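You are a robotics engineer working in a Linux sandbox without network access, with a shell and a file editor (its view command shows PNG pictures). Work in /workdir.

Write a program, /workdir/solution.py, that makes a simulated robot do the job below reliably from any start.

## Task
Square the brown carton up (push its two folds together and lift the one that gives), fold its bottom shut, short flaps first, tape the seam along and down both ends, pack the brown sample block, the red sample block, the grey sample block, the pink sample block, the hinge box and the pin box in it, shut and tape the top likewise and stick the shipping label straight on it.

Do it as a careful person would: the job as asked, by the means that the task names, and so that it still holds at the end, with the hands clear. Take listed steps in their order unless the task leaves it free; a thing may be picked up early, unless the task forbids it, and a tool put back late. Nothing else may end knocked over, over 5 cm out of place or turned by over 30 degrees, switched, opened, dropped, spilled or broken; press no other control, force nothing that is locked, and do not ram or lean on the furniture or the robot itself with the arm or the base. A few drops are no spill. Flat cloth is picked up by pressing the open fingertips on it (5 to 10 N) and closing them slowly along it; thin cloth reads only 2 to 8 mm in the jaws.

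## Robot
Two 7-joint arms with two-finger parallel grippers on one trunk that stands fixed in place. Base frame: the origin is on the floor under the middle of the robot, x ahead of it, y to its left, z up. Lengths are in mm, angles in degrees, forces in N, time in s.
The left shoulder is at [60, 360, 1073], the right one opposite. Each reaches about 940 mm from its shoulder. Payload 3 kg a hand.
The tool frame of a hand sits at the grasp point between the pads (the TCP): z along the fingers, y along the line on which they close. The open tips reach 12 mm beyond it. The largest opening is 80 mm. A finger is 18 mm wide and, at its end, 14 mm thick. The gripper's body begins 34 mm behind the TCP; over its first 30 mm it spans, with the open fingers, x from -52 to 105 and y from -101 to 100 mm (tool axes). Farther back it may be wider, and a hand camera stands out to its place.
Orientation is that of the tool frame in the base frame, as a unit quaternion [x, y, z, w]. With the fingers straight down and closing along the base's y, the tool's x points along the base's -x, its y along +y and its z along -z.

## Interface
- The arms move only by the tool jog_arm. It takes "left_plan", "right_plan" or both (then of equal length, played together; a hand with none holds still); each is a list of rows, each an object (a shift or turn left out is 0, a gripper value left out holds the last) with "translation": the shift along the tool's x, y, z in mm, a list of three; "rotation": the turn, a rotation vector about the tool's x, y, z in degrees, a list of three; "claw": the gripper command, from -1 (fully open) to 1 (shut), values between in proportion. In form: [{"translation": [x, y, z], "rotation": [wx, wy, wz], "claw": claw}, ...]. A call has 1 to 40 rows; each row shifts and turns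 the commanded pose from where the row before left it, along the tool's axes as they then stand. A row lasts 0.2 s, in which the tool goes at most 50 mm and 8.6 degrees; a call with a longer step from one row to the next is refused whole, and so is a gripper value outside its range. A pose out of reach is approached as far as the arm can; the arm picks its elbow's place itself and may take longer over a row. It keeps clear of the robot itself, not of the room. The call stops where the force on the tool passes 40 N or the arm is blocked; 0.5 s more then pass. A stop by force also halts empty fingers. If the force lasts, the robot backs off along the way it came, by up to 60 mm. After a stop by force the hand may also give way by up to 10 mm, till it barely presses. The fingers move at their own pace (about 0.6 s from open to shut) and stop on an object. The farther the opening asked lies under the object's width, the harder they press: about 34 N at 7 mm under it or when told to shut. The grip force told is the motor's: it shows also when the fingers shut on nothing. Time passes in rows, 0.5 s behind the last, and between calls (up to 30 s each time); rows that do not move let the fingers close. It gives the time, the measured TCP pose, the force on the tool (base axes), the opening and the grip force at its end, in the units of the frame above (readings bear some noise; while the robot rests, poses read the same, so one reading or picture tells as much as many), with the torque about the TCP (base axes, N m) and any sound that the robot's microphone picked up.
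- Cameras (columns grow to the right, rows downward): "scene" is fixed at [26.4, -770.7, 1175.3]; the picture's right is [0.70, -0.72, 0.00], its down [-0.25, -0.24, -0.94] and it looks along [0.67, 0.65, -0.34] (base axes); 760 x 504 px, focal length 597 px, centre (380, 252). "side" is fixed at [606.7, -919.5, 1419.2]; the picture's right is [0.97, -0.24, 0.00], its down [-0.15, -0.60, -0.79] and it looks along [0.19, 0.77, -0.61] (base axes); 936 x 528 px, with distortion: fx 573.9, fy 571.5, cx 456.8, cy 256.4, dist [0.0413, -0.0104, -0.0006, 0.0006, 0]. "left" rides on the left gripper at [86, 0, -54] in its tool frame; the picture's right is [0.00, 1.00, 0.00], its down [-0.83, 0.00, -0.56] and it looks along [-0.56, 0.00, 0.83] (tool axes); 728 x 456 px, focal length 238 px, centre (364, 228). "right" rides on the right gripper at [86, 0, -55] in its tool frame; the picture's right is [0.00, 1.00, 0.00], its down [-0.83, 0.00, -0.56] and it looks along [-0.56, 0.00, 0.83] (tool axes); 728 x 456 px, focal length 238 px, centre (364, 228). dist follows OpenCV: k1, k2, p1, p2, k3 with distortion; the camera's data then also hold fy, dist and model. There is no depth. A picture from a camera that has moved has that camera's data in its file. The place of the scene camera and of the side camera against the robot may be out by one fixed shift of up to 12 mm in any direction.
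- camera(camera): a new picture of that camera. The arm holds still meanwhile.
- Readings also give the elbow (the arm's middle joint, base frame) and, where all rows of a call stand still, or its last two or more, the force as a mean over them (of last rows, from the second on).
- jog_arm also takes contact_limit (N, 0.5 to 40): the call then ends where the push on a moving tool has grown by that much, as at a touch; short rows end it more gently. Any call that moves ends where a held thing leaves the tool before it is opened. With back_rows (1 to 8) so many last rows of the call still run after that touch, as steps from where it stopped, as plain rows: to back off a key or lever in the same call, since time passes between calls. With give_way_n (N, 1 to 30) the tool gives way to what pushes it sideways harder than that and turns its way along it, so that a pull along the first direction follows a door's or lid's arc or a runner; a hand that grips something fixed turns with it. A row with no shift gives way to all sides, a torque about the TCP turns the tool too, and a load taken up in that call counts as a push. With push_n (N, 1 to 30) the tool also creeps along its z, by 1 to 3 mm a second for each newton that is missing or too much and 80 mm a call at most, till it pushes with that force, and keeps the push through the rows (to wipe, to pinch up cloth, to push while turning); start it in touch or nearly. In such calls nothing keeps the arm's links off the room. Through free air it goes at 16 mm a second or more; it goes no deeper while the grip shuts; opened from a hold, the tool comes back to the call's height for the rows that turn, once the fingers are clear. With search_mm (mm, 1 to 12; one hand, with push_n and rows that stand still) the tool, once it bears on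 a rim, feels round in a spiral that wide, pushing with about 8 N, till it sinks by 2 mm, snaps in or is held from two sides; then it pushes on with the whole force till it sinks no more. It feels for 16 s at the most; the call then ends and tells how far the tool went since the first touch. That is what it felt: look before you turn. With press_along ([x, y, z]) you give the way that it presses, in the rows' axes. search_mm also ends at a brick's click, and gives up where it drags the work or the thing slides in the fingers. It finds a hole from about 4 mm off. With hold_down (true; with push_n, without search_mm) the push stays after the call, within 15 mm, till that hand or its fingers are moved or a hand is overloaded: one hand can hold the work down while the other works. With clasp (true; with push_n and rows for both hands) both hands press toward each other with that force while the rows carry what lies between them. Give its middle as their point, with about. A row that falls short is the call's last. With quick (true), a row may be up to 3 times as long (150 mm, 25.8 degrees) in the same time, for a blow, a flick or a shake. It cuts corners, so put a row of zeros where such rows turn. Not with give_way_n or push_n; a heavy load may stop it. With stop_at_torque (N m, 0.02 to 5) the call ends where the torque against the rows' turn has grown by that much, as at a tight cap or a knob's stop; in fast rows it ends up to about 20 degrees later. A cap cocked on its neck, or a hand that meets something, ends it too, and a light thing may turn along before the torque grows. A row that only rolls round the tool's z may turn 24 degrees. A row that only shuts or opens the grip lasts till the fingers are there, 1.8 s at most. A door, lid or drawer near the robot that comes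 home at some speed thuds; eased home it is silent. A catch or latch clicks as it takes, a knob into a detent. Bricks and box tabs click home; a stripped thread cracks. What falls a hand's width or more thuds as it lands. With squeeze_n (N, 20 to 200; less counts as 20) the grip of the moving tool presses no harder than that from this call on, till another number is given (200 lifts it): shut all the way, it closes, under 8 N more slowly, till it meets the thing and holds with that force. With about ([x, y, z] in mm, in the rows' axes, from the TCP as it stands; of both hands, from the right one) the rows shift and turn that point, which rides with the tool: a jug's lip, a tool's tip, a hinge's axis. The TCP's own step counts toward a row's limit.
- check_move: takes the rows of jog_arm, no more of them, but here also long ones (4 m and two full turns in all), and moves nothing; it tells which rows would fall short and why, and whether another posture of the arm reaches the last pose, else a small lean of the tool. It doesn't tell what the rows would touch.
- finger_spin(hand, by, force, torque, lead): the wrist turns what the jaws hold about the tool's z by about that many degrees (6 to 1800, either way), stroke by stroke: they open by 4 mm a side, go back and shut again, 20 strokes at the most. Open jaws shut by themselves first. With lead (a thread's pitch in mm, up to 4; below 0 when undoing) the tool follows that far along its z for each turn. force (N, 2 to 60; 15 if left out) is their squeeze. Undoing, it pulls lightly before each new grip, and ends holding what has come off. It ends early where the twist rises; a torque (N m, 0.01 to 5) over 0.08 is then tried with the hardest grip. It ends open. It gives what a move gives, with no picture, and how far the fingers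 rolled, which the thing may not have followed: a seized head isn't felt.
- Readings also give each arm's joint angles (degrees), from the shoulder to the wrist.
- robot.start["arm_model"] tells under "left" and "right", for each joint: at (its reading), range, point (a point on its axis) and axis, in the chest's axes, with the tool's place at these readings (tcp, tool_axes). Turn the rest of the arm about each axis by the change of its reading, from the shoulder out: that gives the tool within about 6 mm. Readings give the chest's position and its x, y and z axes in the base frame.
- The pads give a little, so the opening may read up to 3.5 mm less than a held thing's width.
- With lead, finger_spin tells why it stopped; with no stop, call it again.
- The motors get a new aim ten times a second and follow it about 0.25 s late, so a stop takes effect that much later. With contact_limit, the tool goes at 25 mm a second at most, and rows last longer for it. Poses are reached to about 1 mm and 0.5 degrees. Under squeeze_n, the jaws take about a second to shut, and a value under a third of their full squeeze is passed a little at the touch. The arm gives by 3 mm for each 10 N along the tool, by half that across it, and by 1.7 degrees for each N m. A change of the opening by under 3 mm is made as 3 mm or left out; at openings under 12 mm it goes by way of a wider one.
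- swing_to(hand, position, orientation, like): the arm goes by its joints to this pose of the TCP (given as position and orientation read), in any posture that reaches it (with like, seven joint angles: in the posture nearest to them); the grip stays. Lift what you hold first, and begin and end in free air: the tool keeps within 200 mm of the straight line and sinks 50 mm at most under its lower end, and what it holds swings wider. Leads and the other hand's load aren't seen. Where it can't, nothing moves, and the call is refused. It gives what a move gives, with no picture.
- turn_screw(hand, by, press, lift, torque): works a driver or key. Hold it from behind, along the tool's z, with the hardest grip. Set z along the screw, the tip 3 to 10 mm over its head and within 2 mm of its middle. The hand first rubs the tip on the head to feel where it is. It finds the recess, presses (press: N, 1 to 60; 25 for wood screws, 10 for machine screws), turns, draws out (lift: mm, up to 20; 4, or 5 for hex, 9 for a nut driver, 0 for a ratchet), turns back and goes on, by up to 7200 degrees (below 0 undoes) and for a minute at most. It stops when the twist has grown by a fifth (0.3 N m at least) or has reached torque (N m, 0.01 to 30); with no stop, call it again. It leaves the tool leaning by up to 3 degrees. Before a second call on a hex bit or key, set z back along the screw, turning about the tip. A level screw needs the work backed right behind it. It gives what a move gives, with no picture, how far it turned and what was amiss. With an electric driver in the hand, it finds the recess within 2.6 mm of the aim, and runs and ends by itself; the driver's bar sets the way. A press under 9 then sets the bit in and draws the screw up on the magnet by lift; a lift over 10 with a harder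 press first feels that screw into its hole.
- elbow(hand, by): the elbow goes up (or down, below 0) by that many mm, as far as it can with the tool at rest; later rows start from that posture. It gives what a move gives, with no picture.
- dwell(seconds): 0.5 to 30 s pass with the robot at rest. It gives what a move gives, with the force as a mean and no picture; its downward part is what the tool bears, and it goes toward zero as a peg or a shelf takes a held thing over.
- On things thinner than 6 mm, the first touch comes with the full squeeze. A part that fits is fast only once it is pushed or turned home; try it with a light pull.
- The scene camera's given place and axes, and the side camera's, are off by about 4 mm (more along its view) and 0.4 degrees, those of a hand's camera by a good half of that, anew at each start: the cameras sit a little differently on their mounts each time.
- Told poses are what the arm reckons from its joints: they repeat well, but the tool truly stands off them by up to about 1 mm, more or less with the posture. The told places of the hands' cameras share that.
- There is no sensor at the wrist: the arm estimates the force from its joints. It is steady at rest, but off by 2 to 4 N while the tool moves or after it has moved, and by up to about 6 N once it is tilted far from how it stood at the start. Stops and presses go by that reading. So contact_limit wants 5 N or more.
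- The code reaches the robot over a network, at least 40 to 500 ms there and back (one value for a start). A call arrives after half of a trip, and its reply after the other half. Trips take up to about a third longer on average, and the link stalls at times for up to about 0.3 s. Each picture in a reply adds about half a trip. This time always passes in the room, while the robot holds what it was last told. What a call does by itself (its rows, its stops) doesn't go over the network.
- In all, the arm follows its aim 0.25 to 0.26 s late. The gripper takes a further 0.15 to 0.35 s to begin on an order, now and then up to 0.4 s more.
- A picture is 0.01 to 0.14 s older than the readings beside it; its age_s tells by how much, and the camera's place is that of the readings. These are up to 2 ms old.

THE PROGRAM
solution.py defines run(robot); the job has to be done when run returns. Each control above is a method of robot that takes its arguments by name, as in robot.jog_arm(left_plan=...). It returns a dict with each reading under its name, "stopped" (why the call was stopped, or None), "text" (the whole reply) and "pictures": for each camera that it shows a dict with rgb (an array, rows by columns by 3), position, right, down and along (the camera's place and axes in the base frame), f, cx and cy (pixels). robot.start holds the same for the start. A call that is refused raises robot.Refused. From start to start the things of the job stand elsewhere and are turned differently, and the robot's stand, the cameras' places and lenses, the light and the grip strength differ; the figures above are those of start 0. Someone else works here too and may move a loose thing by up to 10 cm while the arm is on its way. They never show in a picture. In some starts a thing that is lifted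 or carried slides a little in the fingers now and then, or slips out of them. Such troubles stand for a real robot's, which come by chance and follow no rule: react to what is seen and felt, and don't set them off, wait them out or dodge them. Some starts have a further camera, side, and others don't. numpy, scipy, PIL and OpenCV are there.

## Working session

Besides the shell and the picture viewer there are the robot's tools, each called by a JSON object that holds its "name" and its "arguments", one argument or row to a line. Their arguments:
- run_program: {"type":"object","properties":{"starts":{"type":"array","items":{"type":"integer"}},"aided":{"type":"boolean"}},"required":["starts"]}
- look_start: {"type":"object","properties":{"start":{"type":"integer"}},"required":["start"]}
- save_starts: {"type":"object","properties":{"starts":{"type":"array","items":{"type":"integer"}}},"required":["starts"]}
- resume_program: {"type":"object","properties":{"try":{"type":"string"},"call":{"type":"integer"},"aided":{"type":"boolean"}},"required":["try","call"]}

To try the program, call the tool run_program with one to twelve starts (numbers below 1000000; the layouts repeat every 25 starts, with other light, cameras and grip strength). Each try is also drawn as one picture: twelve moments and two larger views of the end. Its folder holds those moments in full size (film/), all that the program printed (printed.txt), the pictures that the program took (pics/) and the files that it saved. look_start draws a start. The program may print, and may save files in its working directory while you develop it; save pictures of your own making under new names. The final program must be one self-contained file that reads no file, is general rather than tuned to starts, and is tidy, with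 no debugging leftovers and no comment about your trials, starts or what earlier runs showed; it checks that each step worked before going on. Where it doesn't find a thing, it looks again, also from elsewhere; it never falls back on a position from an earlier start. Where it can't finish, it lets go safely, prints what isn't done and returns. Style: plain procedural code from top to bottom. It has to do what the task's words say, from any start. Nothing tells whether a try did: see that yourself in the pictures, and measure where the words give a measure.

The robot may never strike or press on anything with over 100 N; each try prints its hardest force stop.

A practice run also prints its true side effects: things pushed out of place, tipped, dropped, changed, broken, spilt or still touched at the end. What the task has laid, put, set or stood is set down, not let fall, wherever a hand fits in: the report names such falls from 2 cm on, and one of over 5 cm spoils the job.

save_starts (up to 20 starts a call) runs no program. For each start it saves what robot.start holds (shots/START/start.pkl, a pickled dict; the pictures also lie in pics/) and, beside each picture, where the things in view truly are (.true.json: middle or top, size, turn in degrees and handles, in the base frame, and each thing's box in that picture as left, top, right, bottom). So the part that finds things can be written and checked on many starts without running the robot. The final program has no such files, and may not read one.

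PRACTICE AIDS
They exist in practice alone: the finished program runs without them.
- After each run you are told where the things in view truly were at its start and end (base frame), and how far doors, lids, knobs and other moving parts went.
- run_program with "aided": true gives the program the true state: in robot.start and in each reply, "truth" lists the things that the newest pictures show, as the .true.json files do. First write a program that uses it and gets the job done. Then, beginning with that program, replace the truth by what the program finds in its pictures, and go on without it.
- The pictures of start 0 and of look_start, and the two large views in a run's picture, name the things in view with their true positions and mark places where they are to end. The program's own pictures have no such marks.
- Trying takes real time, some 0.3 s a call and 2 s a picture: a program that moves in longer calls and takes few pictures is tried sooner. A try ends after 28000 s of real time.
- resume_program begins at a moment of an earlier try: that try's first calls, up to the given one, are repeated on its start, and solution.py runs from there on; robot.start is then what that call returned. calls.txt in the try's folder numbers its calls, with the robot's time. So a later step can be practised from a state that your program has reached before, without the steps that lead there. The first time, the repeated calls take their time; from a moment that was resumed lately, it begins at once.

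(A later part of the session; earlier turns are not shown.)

View /workdir/tmp/a.png

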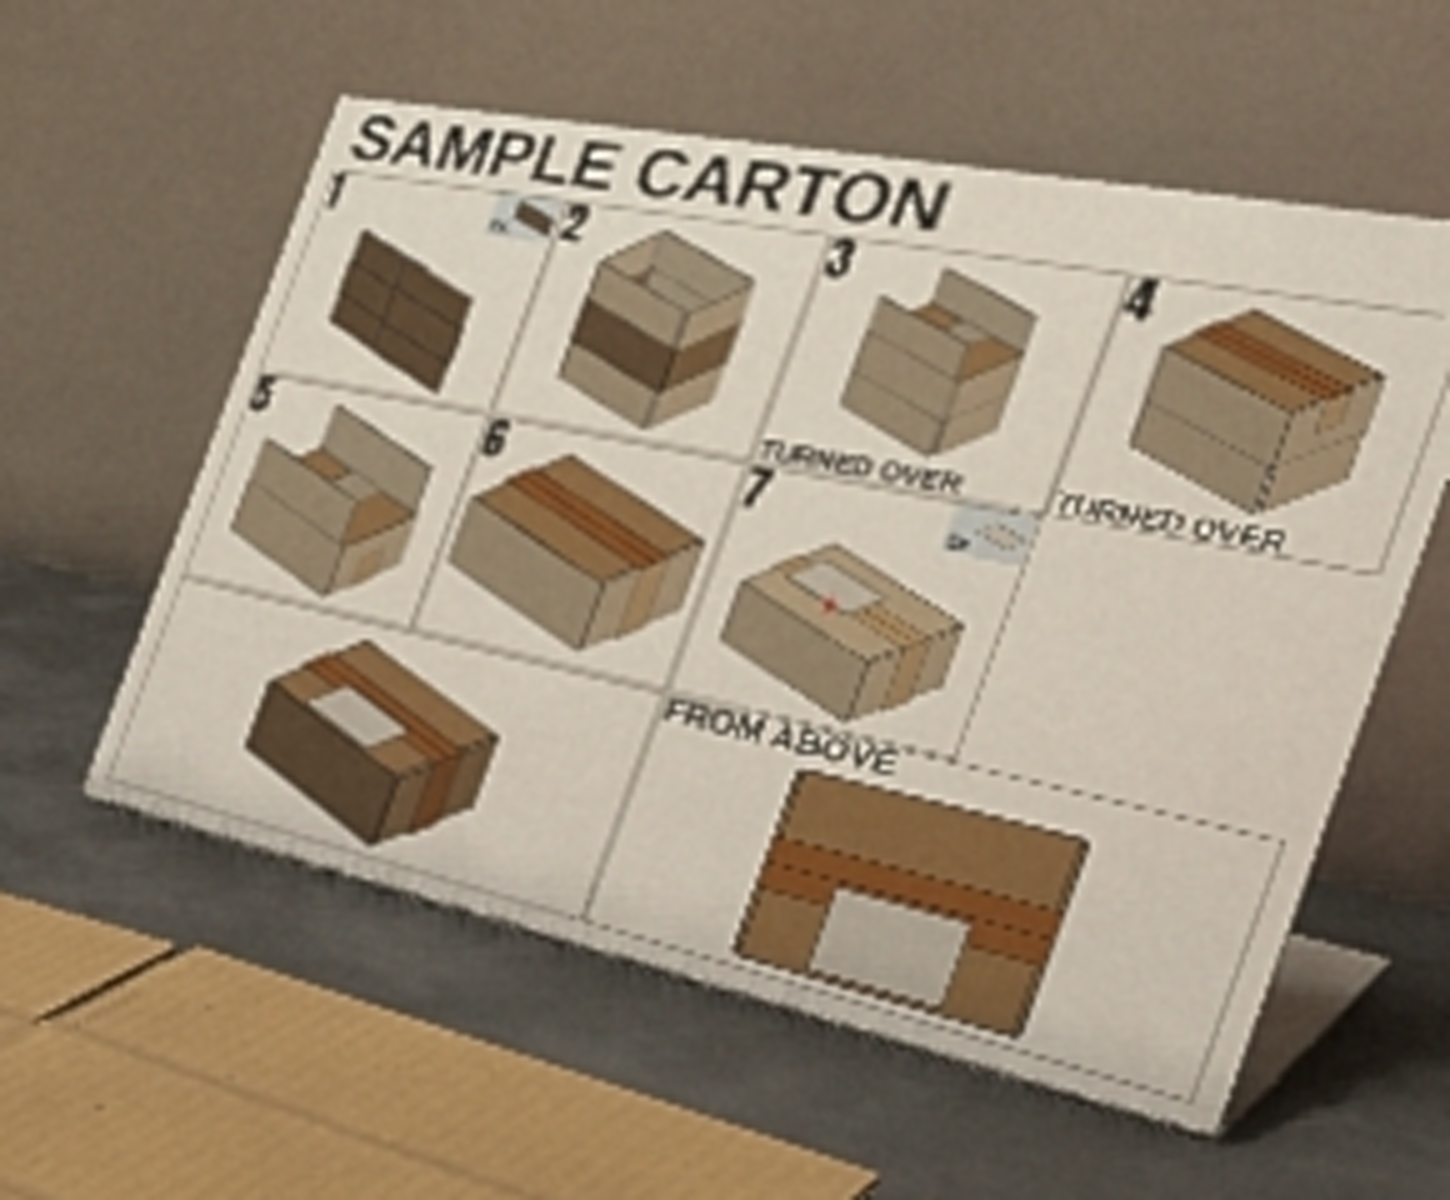

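View /workdir/tmp/b.png

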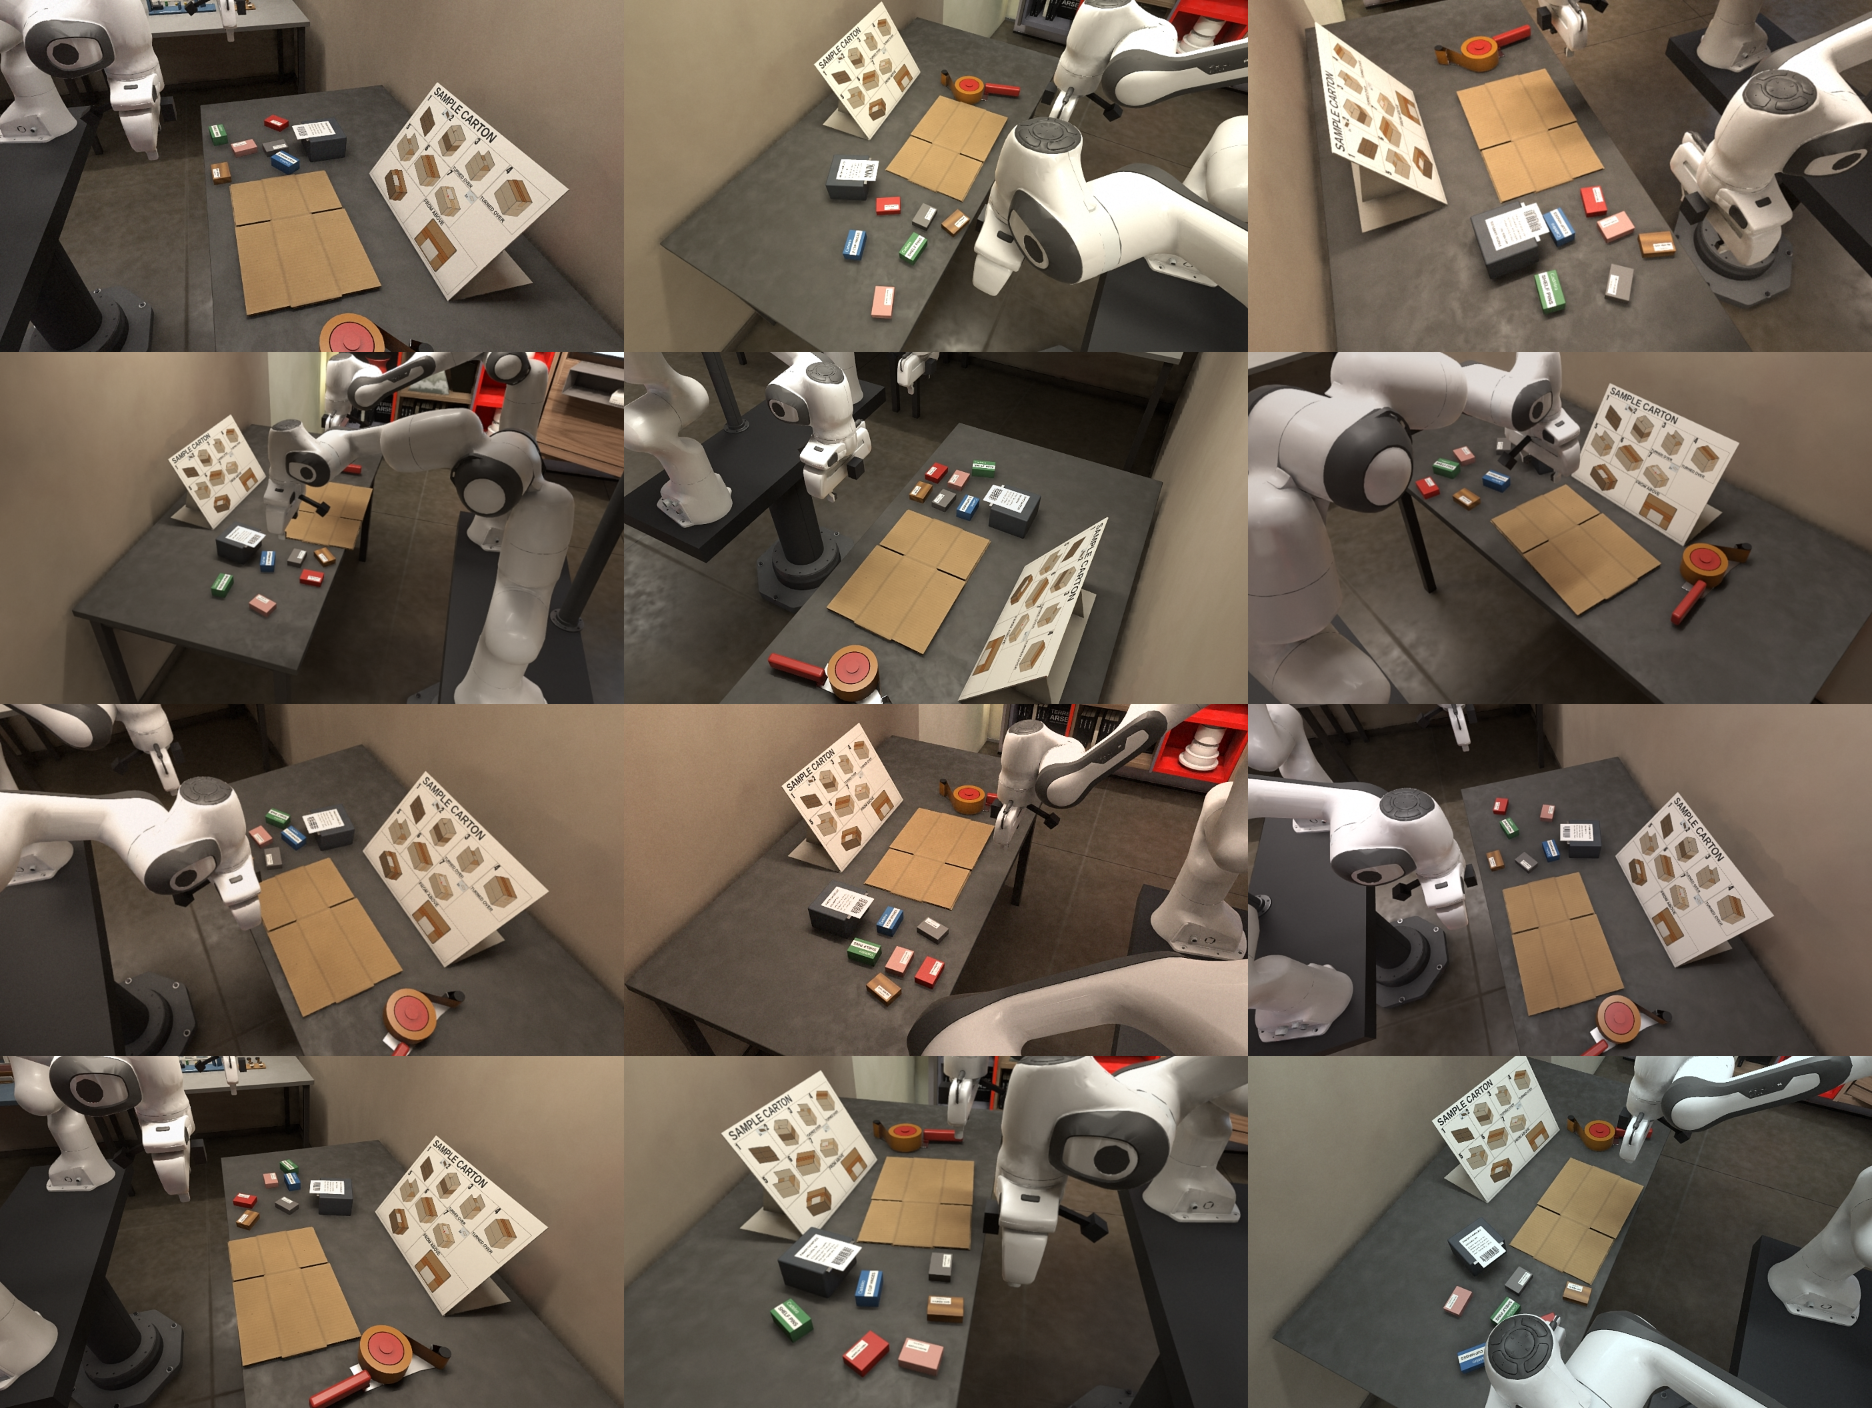

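```bash
cd /workdir; python3 -c "
import pickle, json, glob, cv2, numpy as np
names={}
for i in range(30):
    s=pickle.load(open(f'shots/{i}/start.pkl','rb'))
    th={}
    for f in glob.glob(f'shots/{i}/pics/*.true.json'):
        for t in json.load(open(f))['things']:
            th[(t['name'],tuple(t.get('centre',t.get('top'))))]=t
            names.setdefault(t['name'],(i,t))
    o=f'{i} {len(s[\"pictures\"])} '
    for (n,c),t in sorted(th.items()):
        if n in ('brown carton','shipping label') or 'tape' in n or 'gun' in n: o+=f' | {n} {c} {t.get(\"yaw\")}'
    it=np.array([c for (n,c) in th if 'block' in n or 'box' in n])
    print(o, it.min(0)[:2], it.max(0)[:2])
for n,t in names.items(): print(n,t)
"
```

```text
0 4  | brown carton (735.0, -205.0, 742.0) -90.0 | shipping label (865.0, 25.0, 815.0) -90.0 [581. -37.] [782. 197.]
1 4  | brown carton (727.0, -328.0, 742.0) -88.0 | shipping label (891.0, -122.0, 815.0) -64.0 [ 571. -135.] [778. 151.]
2 4  | brown carton (735.0, -205.0, 742.0) -90.0 | shipping label (865.0, 25.0, 815.0) -90.0 [592.  -5.] [847. 196.]
3 4  | brown carton (646.0, -241.0, 742.0) -88.0 | shipping label (855.0, 0.0, 815.0) -100.0 [588. -49.] [858. 227.]
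4 4  | brown carton (735.0, -205.0, 742.0) -90.0 | shipping label (865.0, 25.0, 815.0) -90.0 [601.  -5.] [761. 184.]
5 4  | brown carton (737.0, -156.0, 742.0) -99.0 | shipping label (907.0, 81.0, 815.0) -111.0 [572.  92.] [877. 270.]
6 4  | brown carton (709.0, -138.0, 742.0) -91.0 | shipping label (869.0, 68.0, 815.0) -99.0 [591.  45.] [776. 193.]
7 4  | brown carton (770.0, -285.0, 742.0) -89.0 | shipping label (865.0, -25.0, 815.0) -90.0 [601. -75.] [773. 137.]
8 4  | brown carton (727.0, -297.0, 742.0) -92.0 | shipping label (895.0, -65.0, 815.0) -109.0 [598. -95.] [842. 201.]
9 4  | brown carton (669.0, -239.0, 742.0) -89.0 | shipping label (879.0, -8.0, 815.0) -107.0 [603. -41.] [796. 236.]
10 4  | brown carton (711.0, -150.0, 742.0) -84.0 | shipping label (844.0, 101.0, 815.0) -100.0 [588.  32.] [870. 277.]
11 4  | brown carton (698.0, -242.0, 742.0) -94.0 | shipping label (880.0, -65.0, 815.0) -112.0 [594. -72.] [876. 192.]
12 4  | brown carton (730.0, -267.0, 742.0) -72.0 | shipping label (861.0, -14.0, 815.0) -106.0 [575. -89.] [783. 175.]
13 4  | brown carton (740.0, -123.0, 742.0) -90.0 | shipping label (913.0, 89.0, 815.0) -109.0 [591.  60.] [785. 296.]
14 4  | brown carton (735.0, -205.0, 742.0) -90.0 | shipping label (865.0, 25.0, 815.0) -90.0 [628. -15.] [889. 197.]
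15 4  | brown carton (706.0, -183.0, 742.0) -99.0 | shipping label (891.0, 45.0, 815.0) -60.0 [585.  16.] [784. 266.]
16 4  | brown carton (735.0, -105.0, 742.0) -90.0 | shipping label (865.0, 125.0, 815.0) -90.0 [591.  95.] [814. 282.]
17 4  | brown carton (721.0, -156.0, 742.0) -99.0 | shipping label (898.0, 123.0, 815.0) -83.0 [614.  45.] [781. 287.]
18 4  | brown carton (744.0, -165.0, 742.0) -92.0 | shipping label (885.0, 75.0, 815.0) -56.0 [599.  30.] [759. 271.]
19 4  | brown carton (735.0, -205.0, 742.0) -90.0 | shipping label (865.0, 25.0, 815.0) -90.0 [601. -40.] [775. 193.]
20 4  | brown carton (735.0, -155.0, 742.0) -90.0 | shipping label (865.0, 75.0, 815.0) -90.0 [579.  45.] [816. 230.]
21 4  | brown carton (735.0, -155.0, 742.0) -90.0 | shipping label (865.0, 75.0, 815.0) -90.0 [657.  45.] [878. 247.]
22 4  | brown carton (735.0, -205.0, 742.0) -90.0 | shipping label (865.0, 25.0, 815.0) -90.0 [579. -14.] [775. 195.]
23 4  | brown carton (765.0, -216.0, 742.0) -90.0 | shipping label (806.0, 10.0, 815.0) -90.0 [630. -18.] [851. 212.]
24 4  | brown carton (735.0, -155.0, 742.0) -90.0 | shipping label (865.0, 75.0, 815.0) -90.0 [564. -53.] [773. 240.]
25 4  | brown carton (735.0, -205.0, 742.0) -90.0 | shipping label (865.0, 25.0, 815.0) -90.0 [581. -37.] [782. 197.]
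26 4  | brown carton (727.0, -328.0, 742.0) -88.0 | shipping label (891.0, -122.0, 815.0) -64.0 [ 571. -135.] [778. 151.]
27 4  | brown carton (735.0, -205.0, 742.0) -90.0 | shipping label (865.0, 25.0, 815.0) -90.0 [592.  -5.] [847. 196.]
28 4  | brown carton (646.0, -241.0, 742.0) -88.0 | shipping label (855.0, 0.0, 815.0) -100.0 [588. -49.] [858. 227.]
29 4  | brown carton (735.0, -205.0, 742.0) -90.0 | shipping label (865.0, 25.0, 815.0) -90.0 [601.  -5.] [761. 184.]
brown carton (0, {'name': 'brown carton', 'centre': [735.0, -205.0, 742.0], 'size': [240.0, 101.0, 4.0], 'yaw': -90.0, 'tilt': 0, 'foot_top_z': [740.0, 743.0]})
sample block (0, {'name': 'sample block', 'centre': [581.0, -36.0, 751.0], 'size': [70.0, 48.0, 22.0], 'yaw': -87.0, 'tilt': 0, 'foot_top_z': [740.0, 762.0], 'box': [316, 243, 348, 278]})
brown carton inside (0, {'name': 'brown carton inside', 'top': [690.0, -205.0, 828.0], 'size': [228.0, 158.0], 'yaw': -90.0})
hinge box (0, {'name': 'hinge box', 'centre': [765.0, -37.0, 756.0], 'size': [72.0, 45.0, 32.0], 'yaw': 125.0, 'tilt': 0, 'foot_top_z': [740.0, 772.0], 'box': [406, 226, 449, 263]})
pin box (0, {'name': 'pin box', 'centre': [587.0, 161.0, 756.0], 'size': [72.0, 45.0, 32.0], 'yaw': -83.0, 'tilt': 0, 'foot_top_z': [740.0, 772.0], 'box': [313, 186, 343, 219]})
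shipping label (0, {'name': 'shipping label', 'centre': [865.0, 25.0, 815.0], 'size': [76.0, 114.0, 0.0], 'yaw': -90.0, 'tilt': 0, 'foot_top_z': [814.0, 816.0], 'box': [438, 181, 503, 209]})
brown carton left bottom flap (0, {'name': 'brown carton left bottom flap', 'centre': [645.0, -170.0, 749.0], 'handles': [[610.0, -197.0, 750.0]], 'moves': 'turns', 'axis': [0.0, -1.0, 0.03], 'pivot': [688.0, -170.0, 749.0], 'now': 0.0, 'shut_open': [90.0, 0.0], 'box': [346, 270, 408, 340]})
brown carton front bottom flap (0, {'name': 'brown carton front bottom flap', 'centre': [641.0, -205.0, 742.0], 'handles': [[606.0, -166.0, 742.0]], 'moves': 'turns', 'axis': [0.0, 1.0, 0.0], 'pivot': [684.0, -205.0, 742.0], 'now': 0.0, 'shut_open': [90.0, 0.0], 'box': [343, 279, 406, 341]})
brown carton back bottom flap (0, {'name': 'brown carton back bottom flap', 'centre': [641.0, -375.0, 752.0], 'handles': [[606.0, -414.0, 752.0]], 'moves': 'turns', 'axis': [0.0, -1.0, 0.0], 'pivot': [684.0, -375.0, 752.0], 'now': 0.0, 'shut_open': [90.0, 0.0], 'box': [352, 332, 436, 474]})
brown carton right bottom flap (0, {'name': 'brown carton right bottom flap', 'centre': [645.0, -410.0, 745.0], 'handles': [[610.0, -383.0, 744.0]], 'moves': 'turns', 'axis': [0.0, 1.0, -0.03], 'pivot': [688.0, -410.0, 745.0], 'now': -0.0, 'shut_open': [90.0, 0.0], 'box': [374, 459, 436, 475]})
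brown carton left wall (0, {'name': 'brown carton left wall', 'centre': [735.0, -170.0, 749.0], 'moves': 'turns', 'axis': [-1.0, 0.0, 0.0], 'pivot': [735.0, -255.0, 750.0], 'now': 2.0, 'shut_open': [90.0, 0.0], 'box': [392, 261, 464, 330]})
brown carton back wall (0, {'name': 'brown carton back wall', 'centre': [735.0, -375.0, 752.0], 'moves': 'turns', 'axis': [-1.0, 0.0, 0.0], 'pivot': [735.0, -495.0, 750.0], 'now': 178.0, 'shut_open': [90.0, 0.0], 'box': [404, 320, 513, 462]})
label feeder (0, {'name': 'label feeder', 'centre': [891.0, 25.0, 777.0], 'size': [120.0, 118.0, 75.0], 'yaw': -90.0, 'tilt': 0, 'foot_top_z': [740.0, 815.0], 'box': [449, 176, 520, 243]})
brown carton right wall (2, {'name': 'brown carton right wall', 'centre': [735.0, -410.0, 745.0], 'moves': 'turns', 'axis': [-1.0, 0.0, 0.0], 'pivot': [735.0, -325.0, 743.0], 'now': 2.0, 'shut_open': [90.0, 0.0]})
brown carton left top flap (3, {'name': 'brown carton left top flap', 'centre': [735.0, -203.0, 749.0], 'handles': [[769.0, -202.0, 749.0]], 'moves': 'turns', 'axis': [-0.03, 1.0, -0.03], 'pivot': [691.0, -204.0, 749.0], 'now': 0.0, 'shut_open': [90.0, 0.0], 'box': [427, 238, 473, 283]})
brown carton front top flap (3, {'name': 'brown carton front top flap', 'centre': [739.0, -238.0, 742.0], 'handles': [[774.0, -237.0, 742.0]], 'moves': 'turns', 'axis': [0.03, -1.0, 0.0], 'pivot': [696.0, -239.0, 742.0], 'now': 0.0, 'shut_open': [90.0, 0.0], 'box': [428, 238, 471, 284]})
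brown carton back top flap (21, {'name': 'brown carton back top flap', 'centre': [829.0, -325.0, 752.0], 'handles': [[863.0, -325.0, 752.0]], 'moves': 'turns', 'axis': [0.0, 1.0, 0.0], 'pivot': [786.0, -325.0, 752.0], 'now': 0.0, 'shut_open': [90.0, 0.0], 'box': [425, 191, 499, 251]})
```

{"name": "look_start", "arguments": {
  "start": 2
}}

```text
clock: 0.0
left_position: [598.8, 225.4, 980.6]
left_orientation: [0.0, 1.0, 0.0, 0.0]
left_ft_force: [0.0, 0.0, 0.0]
left_ft_torque: [0.0, 0.0, 0.0]
left_opening: 80.1
left_grip_force: 0.2
left_joint angles: [9.3, 7.5, 4.8, 123.3, -0.8, 49.3, 14.6]
left_elbow: [180.0, 333.0, 1376.0]
right_position: [627.2, -310.7, 985.2]
right_orientation: [0.002, 1.0, 0.001, 0.0]
right_ft_force: [0.0, 0.0, 0.0]
right_ft_torque: [0.0, 0.0, 0.0]
right_opening: 80.1
right_grip_force: 0.1
right_joint angles: [5.3, 9.2, -0.4, 120.1, 0.2, 50.7, 5.1]
right_elbow: [191.9, -348.0, 1371.8]
chest position: [0.1, 0.1, 1072.9]
chest axes: [[1.0, 0.0, 0.0], [0.0, 1.0, 0.0], [0.0, 0.0, 1.0]]
pictures: runs/003_start2/pics/000_scene.png, runs/003_start2/pics/000_right.png, runs/003_start2/pics/000_left.png, runs/003_start2/pics/000_side.png
```

View /workdir/runs/003_start2/pics/000_side.png

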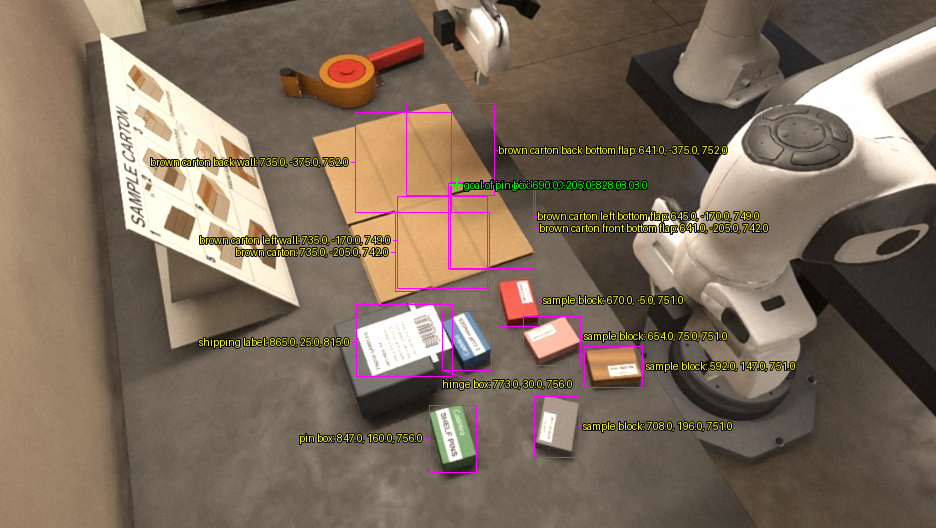

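View /workdir/runs/003_start2/pics/000_right.png

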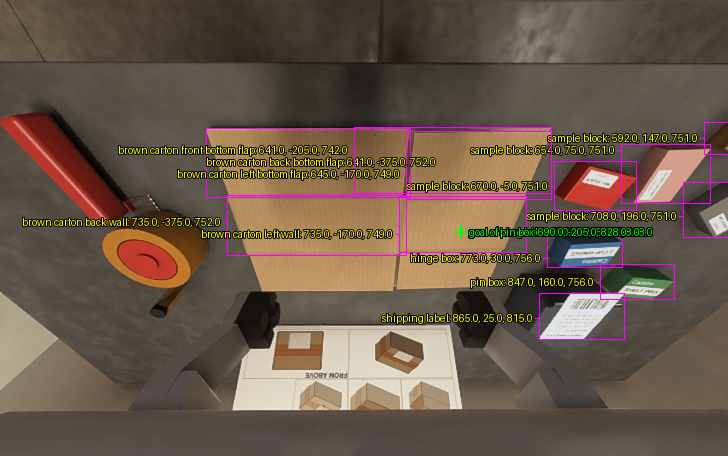

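```bash
mkdir -p /workdir/dev && cd /workdir/dev && cat > lib0.py <<'EOF'
import json, pickle, time
import numpy as np
import cv2
from scipy.spatial.transform import Rotation as Rot

S = {}
HANDS = ("left", "right")
X, Y, Z = np.eye(3)

def V(*a): return np.array(a, float)
def unit(v): return np.asarray(v, float) / np.linalg.norm(v)
def rot(axis, deg): return Rot.from_rotvec(unit(axis) * np.radians(deg)).as_matrix()
DOWN = np.diag([-1.0, 1.0, -1.0])
def frame(z, y=None, x=None):
    z = unit(z)
    if y is not None:
        y = unit(np.asarray(y, float) - z * np.dot(y, z)); x = np.cross(y, z)
    else:
        x = unit(np.asarray(x, float) - z * np.dot(x, z)); y = np.cross(z, x)
    return np.column_stack([x, y, z])

def begin(robot):
    S['robot'] = robot; S['r'] = robot.start; S['n'] = 0
    S['truth'] = {}
    note(robot.start)

def note(r):
    if 'left_position' in r or 'right_position' in r:
        S['r'] = {**S['r'], **r}
    S['last'] = r
    tr = r.get('truth')
    if tr:
        for t in (tr['things'] if isinstance(tr, dict) else tr):
            S['truth'][t['name']] = t
    return r

def pose(h):
    r = S['r']
    return np.array(r[h + '_position'], float), Rot.from_quat(r[h + '_orientation']).as_matrix()

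def claw_of(mm): return float(np.clip(1 - mm / 40.0, -1, 1))

def move(left=None, right=None, v=200.0, w=40.0, **kw):
    """waypoints: (p, R[, opening])"""
    plans = {h: pl for h, pl in (("left", left), ("right", right)) if pl is not None}
    for h in plans:
        if isinstance(plans[h], tuple): plans[h] = [plans[h]]
    n = max(len(p) for p in plans.values())
    cur = {h: pose(h) for h in plans}
    rows = {h: [] for h in plans}
    for i in range(n):
        k = 1; tg = {}
        for h, pl in plans.items():
            wp = pl[min(i, len(pl) - 1)]
            p = cur[h][0] if wp[0] is None else np.asarray(wp[0], float)
            R = cur[h][1] if wp[1] is None else wp[1]
            rv = Rot.from_matrix(cur[h][1].T @ R).as_rotvec()
            tg[h] = (p, R, rv, wp[2] if len(wp) > 2 else None)
            k = max(k, int(np.ceil(np.linalg.norm(p - cur[h][0]) / (v * 0.2) - 1e-6)), int(np.ceil(np.degrees(np.linalg.norm(rv)) / (w * 0.2) - 1e-6)))
        for h in plans:
            p, R, rv, op = tg[h]
            for j in range(k):
                Rj = cur[h][1] @ Rot.from_rotvec(rv * j / k).as_matrix()
                row = {"translation": (Rj.T @ (p - cur[h][0]) / k).tolist(), "rotation": np.degrees(rv / k).tolist()}
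                if op is not None: row["claw"] = claw_of(op)
                rows[h].append(row)
            cur[h] = (p, R)
    total = len(next(iter(rows.values())))
    for a in range(0, total, 40):
        r = note(S['robot'].jog_arm(**{h + "_plan": rows[h][a:a + 40] for h in rows}, **kw))
        if r['stopped']:
            print('  STOPPED', r['stopped']); break
    return r

def grip(h, mm, **kw):
    return note(S['robot'].jog_arm(**{h + "_plan": [{"claw": claw_of(mm)}]}, **kw))

def show(tag=''):
    r = S['r']
    o = f"[{tag}] t={r['clock']}"
    for h in HANDS:
        p, R = pose(h)
        o += f" | {h[0]} p={np.round(p,1).tolist()} F={r[h+'_ft_force']} op={r[h+'_opening']}"
    print(o)

def snap(cam, name=None):
    r = note(S['robot'].camera(camera=cam))
    p = r['pictures'][cam]
    if name:
        pickle.dump({'pic': p, 'r': {k: v for k, v in S['r'].items() if k != 'pictures'}}, open(f'{name}.pkl', 'wb'))
    return p

CAM_OFF = V(86, 0, -54)
def look_pose(eye, target, roll_right):
    """tool pose that puts the camera at eye, looking at target, picture's right toward roll_right"""
    al = unit(np.asarray(target, float) - eye)
    rt = unit(np.asarray(roll_right, float) - al * np.dot(roll_right, al))
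    dn = np.cross(al, rt)
    C = np.column_stack([V(0, 1, 0), unit(V(-.8275, 0, -.5614)), unit(V(-.5614, 0, .8275))])
    R = np.column_stack([rt, dn, al]) @ C.T
    return eye - R @ CAM_OFF, R
EOF
cat > mk.sh <<'EOF'
#!/bin/bash
cd /workdir/dev; cat "$@" > /workdir/solution.py; python3 -m py_compile /workdir/solution.py && echo built
EOF
chmod +x mk.sh
cat > e1.py <<'EOF'

def run(robot):
    begin(robot)
    print([k for k in robot.start], [a for a in dir(robot) if not a.startswith('_')])
    print(robot.start.get('truth'))
    t = time.time()
    r = move(right=(V(640, -640, 960), DOWN), left=(V(780, 25, 930), DOWN))
    print(time.time() - t, r['text'], list(r.get('pictures', {})), list(r))
    show()
    snap('right', 'g0'); snap('left', 'f0')
    print(S['last']['text'])
    r = move(right=(V(730, -640, 870), rot(Y, 25) @ DOWN), left=(V(780, 25, 850), DOWN)); show()
    snap('right', 'g1'); snap('left', 'f1')
    r = move(right=(V(820, -640, 870), rot(Y, 25) @ DOWN)); show()
    snap('right', 'g2')
    snap('scene'); snap('side')
EOF
./mk.sh lib0.py e1.py
```

```text
built
```

{"name": "run_program", "arguments": {
  "starts": [2],
  "aided": true
}}

```text
start 2: the program ran to its end; ended at 8 s after 10 calls; force stops 0; side effects: none; picture: runs/004_start2/film.png
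truly, at the start (base frame, mm): brown carton middle [735.0, -205.0, 742.0], turned -90.0 degrees; sample block middle [592.0, 147.0, 751.0], turned 164.0 degrees; brown carton inside top [690.0, -205.0, 828.0], turned -90.0 degrees; sample block middle [670.0, -5.0, 751.0], turned -103.0 degrees; sample block middle [708.0, 196.0, 751.0], turned 53.0 degrees; sample block middle [654.0, 75.0, 751.0], turned 2.0 degrees; hinge box middle [773.0, 30.0, 756.0], turned -86.0 degrees; pin box middle [847.0, 160.0, 756.0], turned 83.0 degrees; shipping label middle [865.0, 25.0, 815.0], turned -90.0 degrees; brown carton back bottom flap middle [641.0, -375.0, 752.0], turned to 0.0 degrees (shut 90.0, open 0.0); brown carton right bottom flap middle [645.0, -410.0, 745.0], turned to -0.0 degrees (shut 90.0, open 0.0); brown carton back wall middle [735.0, -375.0, 752.0], turned to 178.0 degrees (shut 90.0, open 0.0); brown carton front bottom flap middle [641.0, -205.0, 742.0], turned to 0.0 degrees (shut 90.0, open 0.0); brown carton left bottom flap middle [645.0, -170.0, 749.0], turned to 0.0 degrees (shut 90.0, open 0.0); brown carton right wall middle [735.0, -410.0, 745.0], turned to 2.0 degrees (shut 90.0, open 0.0); brown carton left wall middle [735.0, -170.0, 749.0], turned to 2.0 degrees (shut 90.0, open 0.0)
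truly, at the end (base frame, mm): brown carton middle [735.0, -205.0, 742.0], turned -90.0 degrees; sample block middle [592.0, 147.0, 751.0], turned 164.0 degrees; brown carton inside top [690.0, -205.0, 828.0], turned -90.0 degrees; sample block middle [670.0, -5.0, 751.0], turned -103.0 degrees; sample block middle [708.0, 196.0, 751.0], turned 53.0 degrees; sample block middle [654.0, 75.0, 751.0], turned 2.0 degrees; hinge box middle [773.0, 30.0, 756.0], turned -86.0 degrees; pin box middle [847.0, 160.0, 756.0], turned 83.0 degrees; shipping label middle [865.0, 25.0, 815.0], turned -90.0 degrees; red tape gun middle [729.0, -626.0, 769.0], turned 10.0 degrees; label feeder middle [891.0, 25.0, 777.0], turned -90.0 degrees; brown carton left top flap middle [825.0, -170.0, 749.0], turned to 0.0 degrees (shut 90.0, open 0.0); brown carton left wall middle [735.0, -170.0, 749.0], turned to 2.0 degrees (shut 90.0, open 0.0); brown carton left bottom flap middle [645.0, -170.0, 749.0], turned to 0.0 degrees (shut 90.0, open 0.0); brown carton front top flap middle [829.0, -205.0, 742.0], turned to 0.0 degrees (shut 90.0, open 0.0); brown carton right wall middle [735.0, -410.0, 745.0], turned to 2.0 degrees (shut 90.0, open 0.0)
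truly, parts that move: brown carton back bottom flap turns from 90 (shut) to 0 (open) degrees: 0 at the start, 0 to 0 on the way, 0 at the end; brown carton right bottom flap turns from 90 (shut) to 0 (open) degrees: -0 at the start, -0 to -0 on the way, -0 at the end; brown carton back wall turns from 90 (shut) to 0 (open) degrees: 178 at the start, 178 to 178 on the way, 178 at the end; brown carton front bottom flap turns from 90 (shut) to 0 (open) degrees: 0 at the start, 0 to 0 on the way, 0 at the end; brown carton left bottom flap turns from 90 (shut) to 0 (open) degrees: 0 at the start, 0 to 0 on the way, 0 at the end; brown carton right wall turns from 90 (shut) to 0 (open) degrees: 2 at the start, 2 to 2 on the way, 2 at the end; brown carton left wall turns from 90 (shut) to 0 (open) degrees: 2 at the start, 2 to 2 on the way, 2 at the end; brown carton left top flap turns from 90 (shut) to 0 (open) degrees: 0 at the start, 0 to 0 on the way, 0 at the end
ame': 'brown carton front bottom flap', 'centre': [641.0, -205.0, 742.0], 'handles': [[606.0, -166.0, 742.0]], 'moves': 'turns', 'axis': [0.0, 1.0, 0.0], 'pivot': [684.0, -205.0, 742.0], 'now': 0.0, 'shut_open': [90.0, 0.0]}, {'name': 'brown carton left bottom flap', 'centre': [645.0, -170.0, 749.0], 'handles': [[610.0, -197.0, 750.0]], 'moves': 'turns', 'axis': [0.0, -1.0, 0.03], 'pivot': [688.0, -170.0, 749.0], 'now': 0.0, 'shut_open': [90.0, 0.0]}, {'name': 'brown carton right wall', 'centre': [735.0, -410.0, 745.0], 'moves': 'turns', 'axis': [-1.0, 0.0, 0.0], 'pivot': [735.0, -325.0, 743.0], 'now': 2.0, 'shut_open': [90.0, 0.0]}, {'name': 'brown carton left wall', 'centre': [735.0, -170.0, 749.0], 'moves': 'turns', 'axis': [-1.0, 0.0, 0.0], 'pivot': [735.0, -255.0, 750.0], 'now': 2.0, 'shut_open': [90.0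, 0.0]}]
1.60302734375 clock: 3.2
left_position: [779.6, 24.6, 930.2]
left_orientation: [0.0, 1.0, 0.0, 0.0]
left_ft_force: [-0.4, 0.3, 1.9]
left_ft_torque: [-0.03, -0.17, -0.06]
left_opening: 80.1
left_grip_force: 0.1
left_joint angles: [22.2, 59.5, 6.0, 46.5, -5.4, 74.2, 26.7]
left_elbow: [347.0, 233.0, 1163.0]
right_position: [640.4, -639.1, 960.7]
right_orientation: [0.002, 1.0, 0.001, 0.0]
right_ft_force: [0.0, 0.1, 0.6]
right_ft_torque: [-0.05, -0.03, -0.12]
right_opening: 80.1
right_grip_force: 0.0
right_joint angles: [-16.0, 23.3, -10.8, 103.8, 5.4, 53.3, -28.9]
right_elbow: [248.1, -430.0, 1331.0]
left joints allow a turn about the tool's z of: [240.0, -100.0]
right joints allow a turn about the tool's z of: [170.0, -190.0]
chest position: [0.1, 0.1, 1072.9]
chest axes: [[1.0, 0.0, 0.0], [0.0, 1.0, 0.0], [0.0, 0.0, 1.0]] [] ['stopped', 'text', 'clock', 'left_position', 'left_orientation', 'left_ft_force', 'left_ft_torque', 'left_opening', 'left_grip_force', 'left_joint angles', 'left_elbow', 'right_position', 'right_orientation', 'right_ft_force', 'right_ft_torque', 'right_opening', 'right_grip_force', 'right_joint angles', 'right_elbow', "left joints allow a turn about the tool's z of", "right joints allow a turn about the tool's z of", 'chest position', 'chest axes', 'truth', 'pictures']
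[] t=3.2 | l p=[779.6, 24.6, 930.2] F=[-0.4, 0.3, 1.9] op=80.1 | r p=[640.4, -639.1, 960.7] F=[0.0, 0.1, 0.6] op=80.1
taken
[] t=6.1 | l p=[780.2, 24.4, 849.7] F=[-1.5, 0.9, 1.0] op=80.1 | r p=[725.8, -640.0, 872.2] F=[2.0, -1.1, 0.6] op=80.1
[] t=7.2 | l p=[780.2, 24.3, 849.6] F=[-1.5, 0.8, 1.1] op=80.1 | r p=[725.7, -640.1, 872.3] F=[1.7, -1.0, 0.6] op=80.1
```

```bash
cd /workdir; ls runs/004_start2 runs/004_start2/pics; cat runs/004_start2/calls.txt | cut -c1-200; python3 -c "
import pickle,cv2,numpy as np
d='runs/004_start2/'
import glob
print(glob.glob(d+'**/*.pkl',recursive=True))
"; grep -h -o '{"name": "red tape gun[^}]*}' runs/004_start2/pics/*.true.json | head -2
```

```text
runs/004_start2:
calls.txt
f0.pkl
f1.pkl
film
film.png
g0.pkl
g1.pkl
g2.pkl
pics
printed.txt
solution.py

runs/004_start2/pics:
000_left.json
000_left.png
000_right.json
000_right.png
000_scene.json
000_scene.png
000_side.json
000_side.png
002_right.json
002_right.png
003_left.json
003_left.png
006_right.json
006_right.png
007_left.json
007_left.png
009_right.json
009_right.png
010_scene.json
010_scene.png
011_side.json
011_side.png
1 3.2 s jog_arm
2 3.4 s camera
3 3.5 s camera
4 6.1 s jog_arm
5 6.2 s camera
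6 6.3 s camera
7 7.2 s jog_arm
8 7.3 s camera
9 7.5 s camera
10 7.7 s camera
['runs/004_start2/f1.pkl', 'runs/004_start2/g1.pkl', 'runs/004_start2/g2.pkl', 'runs/004_start2/f0.pkl', 'runs/004_start2/g0.pkl']grep: runs/004_start2/pics/*.true.json: No such file or directory
```

```bash
cd /workdir; cat > dev/mont.py <<'EOF'
import sys, cv2, numpy as np
# usage: mont.py out cols scale file[:x0,y0,x1,y1] ...
out, cols, sc = sys.argv[1], int(sys.argv[2]), float(sys.argv[3])
ims = []
for a in sys.argv[4:]:
    f, *c = a.split(':')
    im = cv2.imread(f)
    if c:
        x0, y0, x1, y1 = map(int, c[0].split(',')); im = im[y0:y1, x0:x1]
    im = cv2.resize(im, None, fx=sc, fy=sc, interpolation=cv2.INTER_CUBIC if sc > 1 else cv2.INTER_AREA)
    cv2.putText(im, f.split('/')[-1][:-4], (4, 14), 0, 0.5, (0, 255, 255), 1)
    ims.append(im)
H = max(i.shape[0] for i in ims); W = max(i.shape[1] for i in ims)
ims = [cv2.copyMakeBorder(i, 0, H - i.shape[0], 0, W - i.shape[1], 0) for i in ims]
while len(ims) % cols: ims.append(np.zeros_like(ims[0]))
cv2.imwrite(out, np.vstack([np.hstack(ims[i:i + cols]) for i in range(0, len(ims), cols)]))
EOF
d=runs/004_start2/pics; python3 dev/mont.py tmp/a.png 2 1.2 $d/002_right.png $d/006_right.png $d/003_left.png $d/007_left.png
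```

```text
(no output)
```

View /workdir/tmp/a.png

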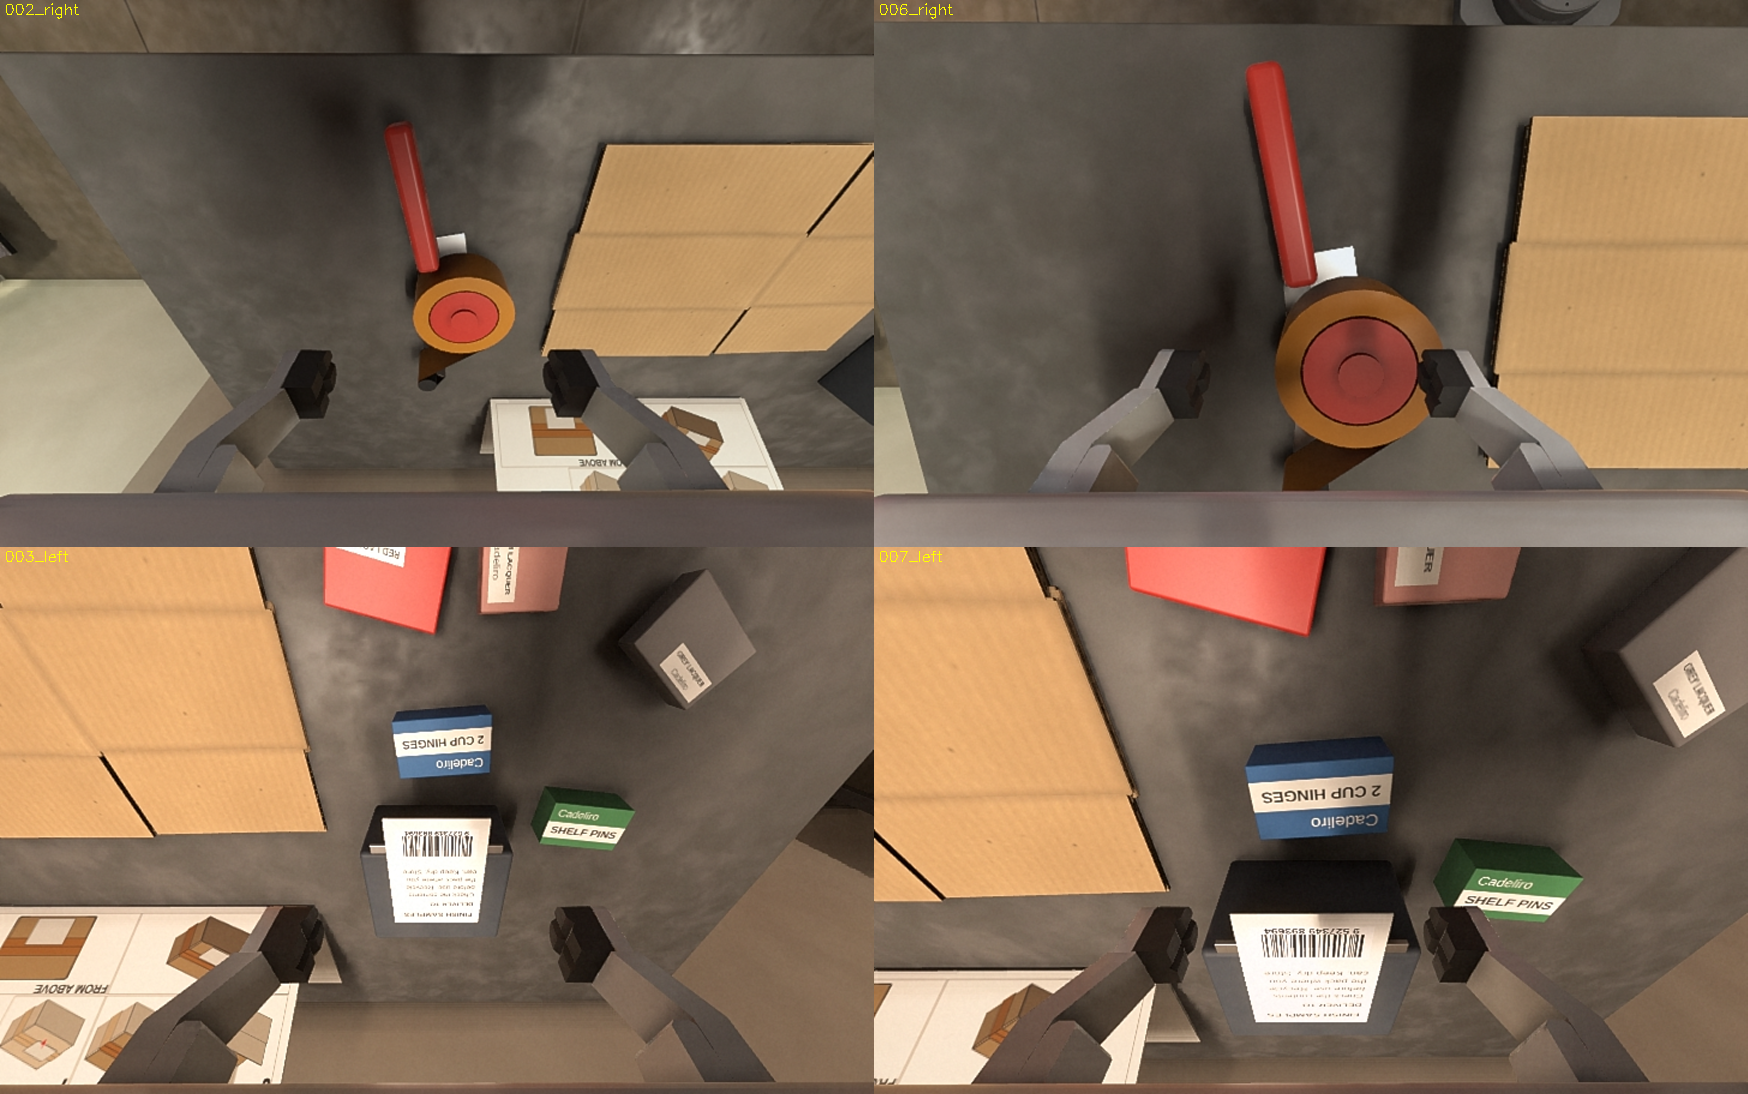

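```bash
cd /workdir; cat > dev/cam.py <<'EOF'
import numpy as np, cv2
def project(pic, P):
    P = np.asarray(P, float); d = P - pic['position']
    z = d @ pic['along']; x = d @ pic['right'] / z; y = d @ pic['down'] / z
    if 'dist' in pic:
        k1, k2, p1, p2, k3 = pic['dist']; r2 = x * x + y * y; g = 1 + k1 * r2 + k2 * r2 * r2 + k3 * r2 ** 3
        x, y = x * g + 2 * p1 * x * y + p2 * (r2 + 2 * x * x), y * g + p1 * (r2 + 2 * y * y) + 2 * p2 * x * y
    return np.stack([pic['cx'] + pic['f'] * x, pic['cy'] + pic.get('fy', pic['f']) * y], -1)
def ortho(pic, z, x0, x1, y0, y1, s=1.0):
    """top view: rows = -x (far is up), cols = -y"""
    xs = np.arange(x1, x0, -1 / s); ys = np.arange(y1, y0, -1 / s)
    P = np.stack(list(np.meshgrid(xs, ys, indexing='ij')) + [np.full((len(xs), len(ys)), float(z))], -1)
    uv = project(pic, P).astype(np.float32) - 0.5
    return cv2.remap(pic['rgb'], uv[..., 0], uv[..., 1], cv2.INTER_CUBIC)
EOF
python3 -c "
import pickle,cv2,numpy as np,json,glob,sys
sys.path.insert(0,'dev')
from cam import *
ims=[]
for i in range(30):
    s=pickle.load(open(f'shots/{i}/start.pkl','rb'))
    c=[t for f in glob.glob(f'shots/{i}/pics/*.true.json') for t in json.load(open(f))['things'] if t['name']=='brown carton'][0]['centre']
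    for cam in ('side','scene'):
        p=s['pictures'][cam]
        g=np.array([760,c[1]-420,770.])
        u=project(p,g); d=(g-p['position'])@p['along']; sc=p['f']/d
        H,W=p['rgb'].shape[:2]
        if 90<u[0]<W-90 and 70<u[1]<H-70: ims.append((-sc,i,cam,u,p))
ims.sort(key=lambda a:a[0])
o=[]
for sc,i,cam,u,p in ims[:9]:
    r=int(-sc*190); im=cv2.getRectSubPix(p['rgb'],(2*r,int(1.5*r)),tuple(map(float,u)))
    im=cv2.resize(im,(600,450),interpolation=cv2.INTER_CUBIC); cv2.putText(im,f'{i} {cam}',(4,14),0,.5,(255,255,0)); o.append(im)
cv2.imwrite('tmp/a.png',np.vstack([np.hstack(o[i:i+3]) for i in (0,3,6)])[:,:,::-1])
"
```

```text
(no output)
```

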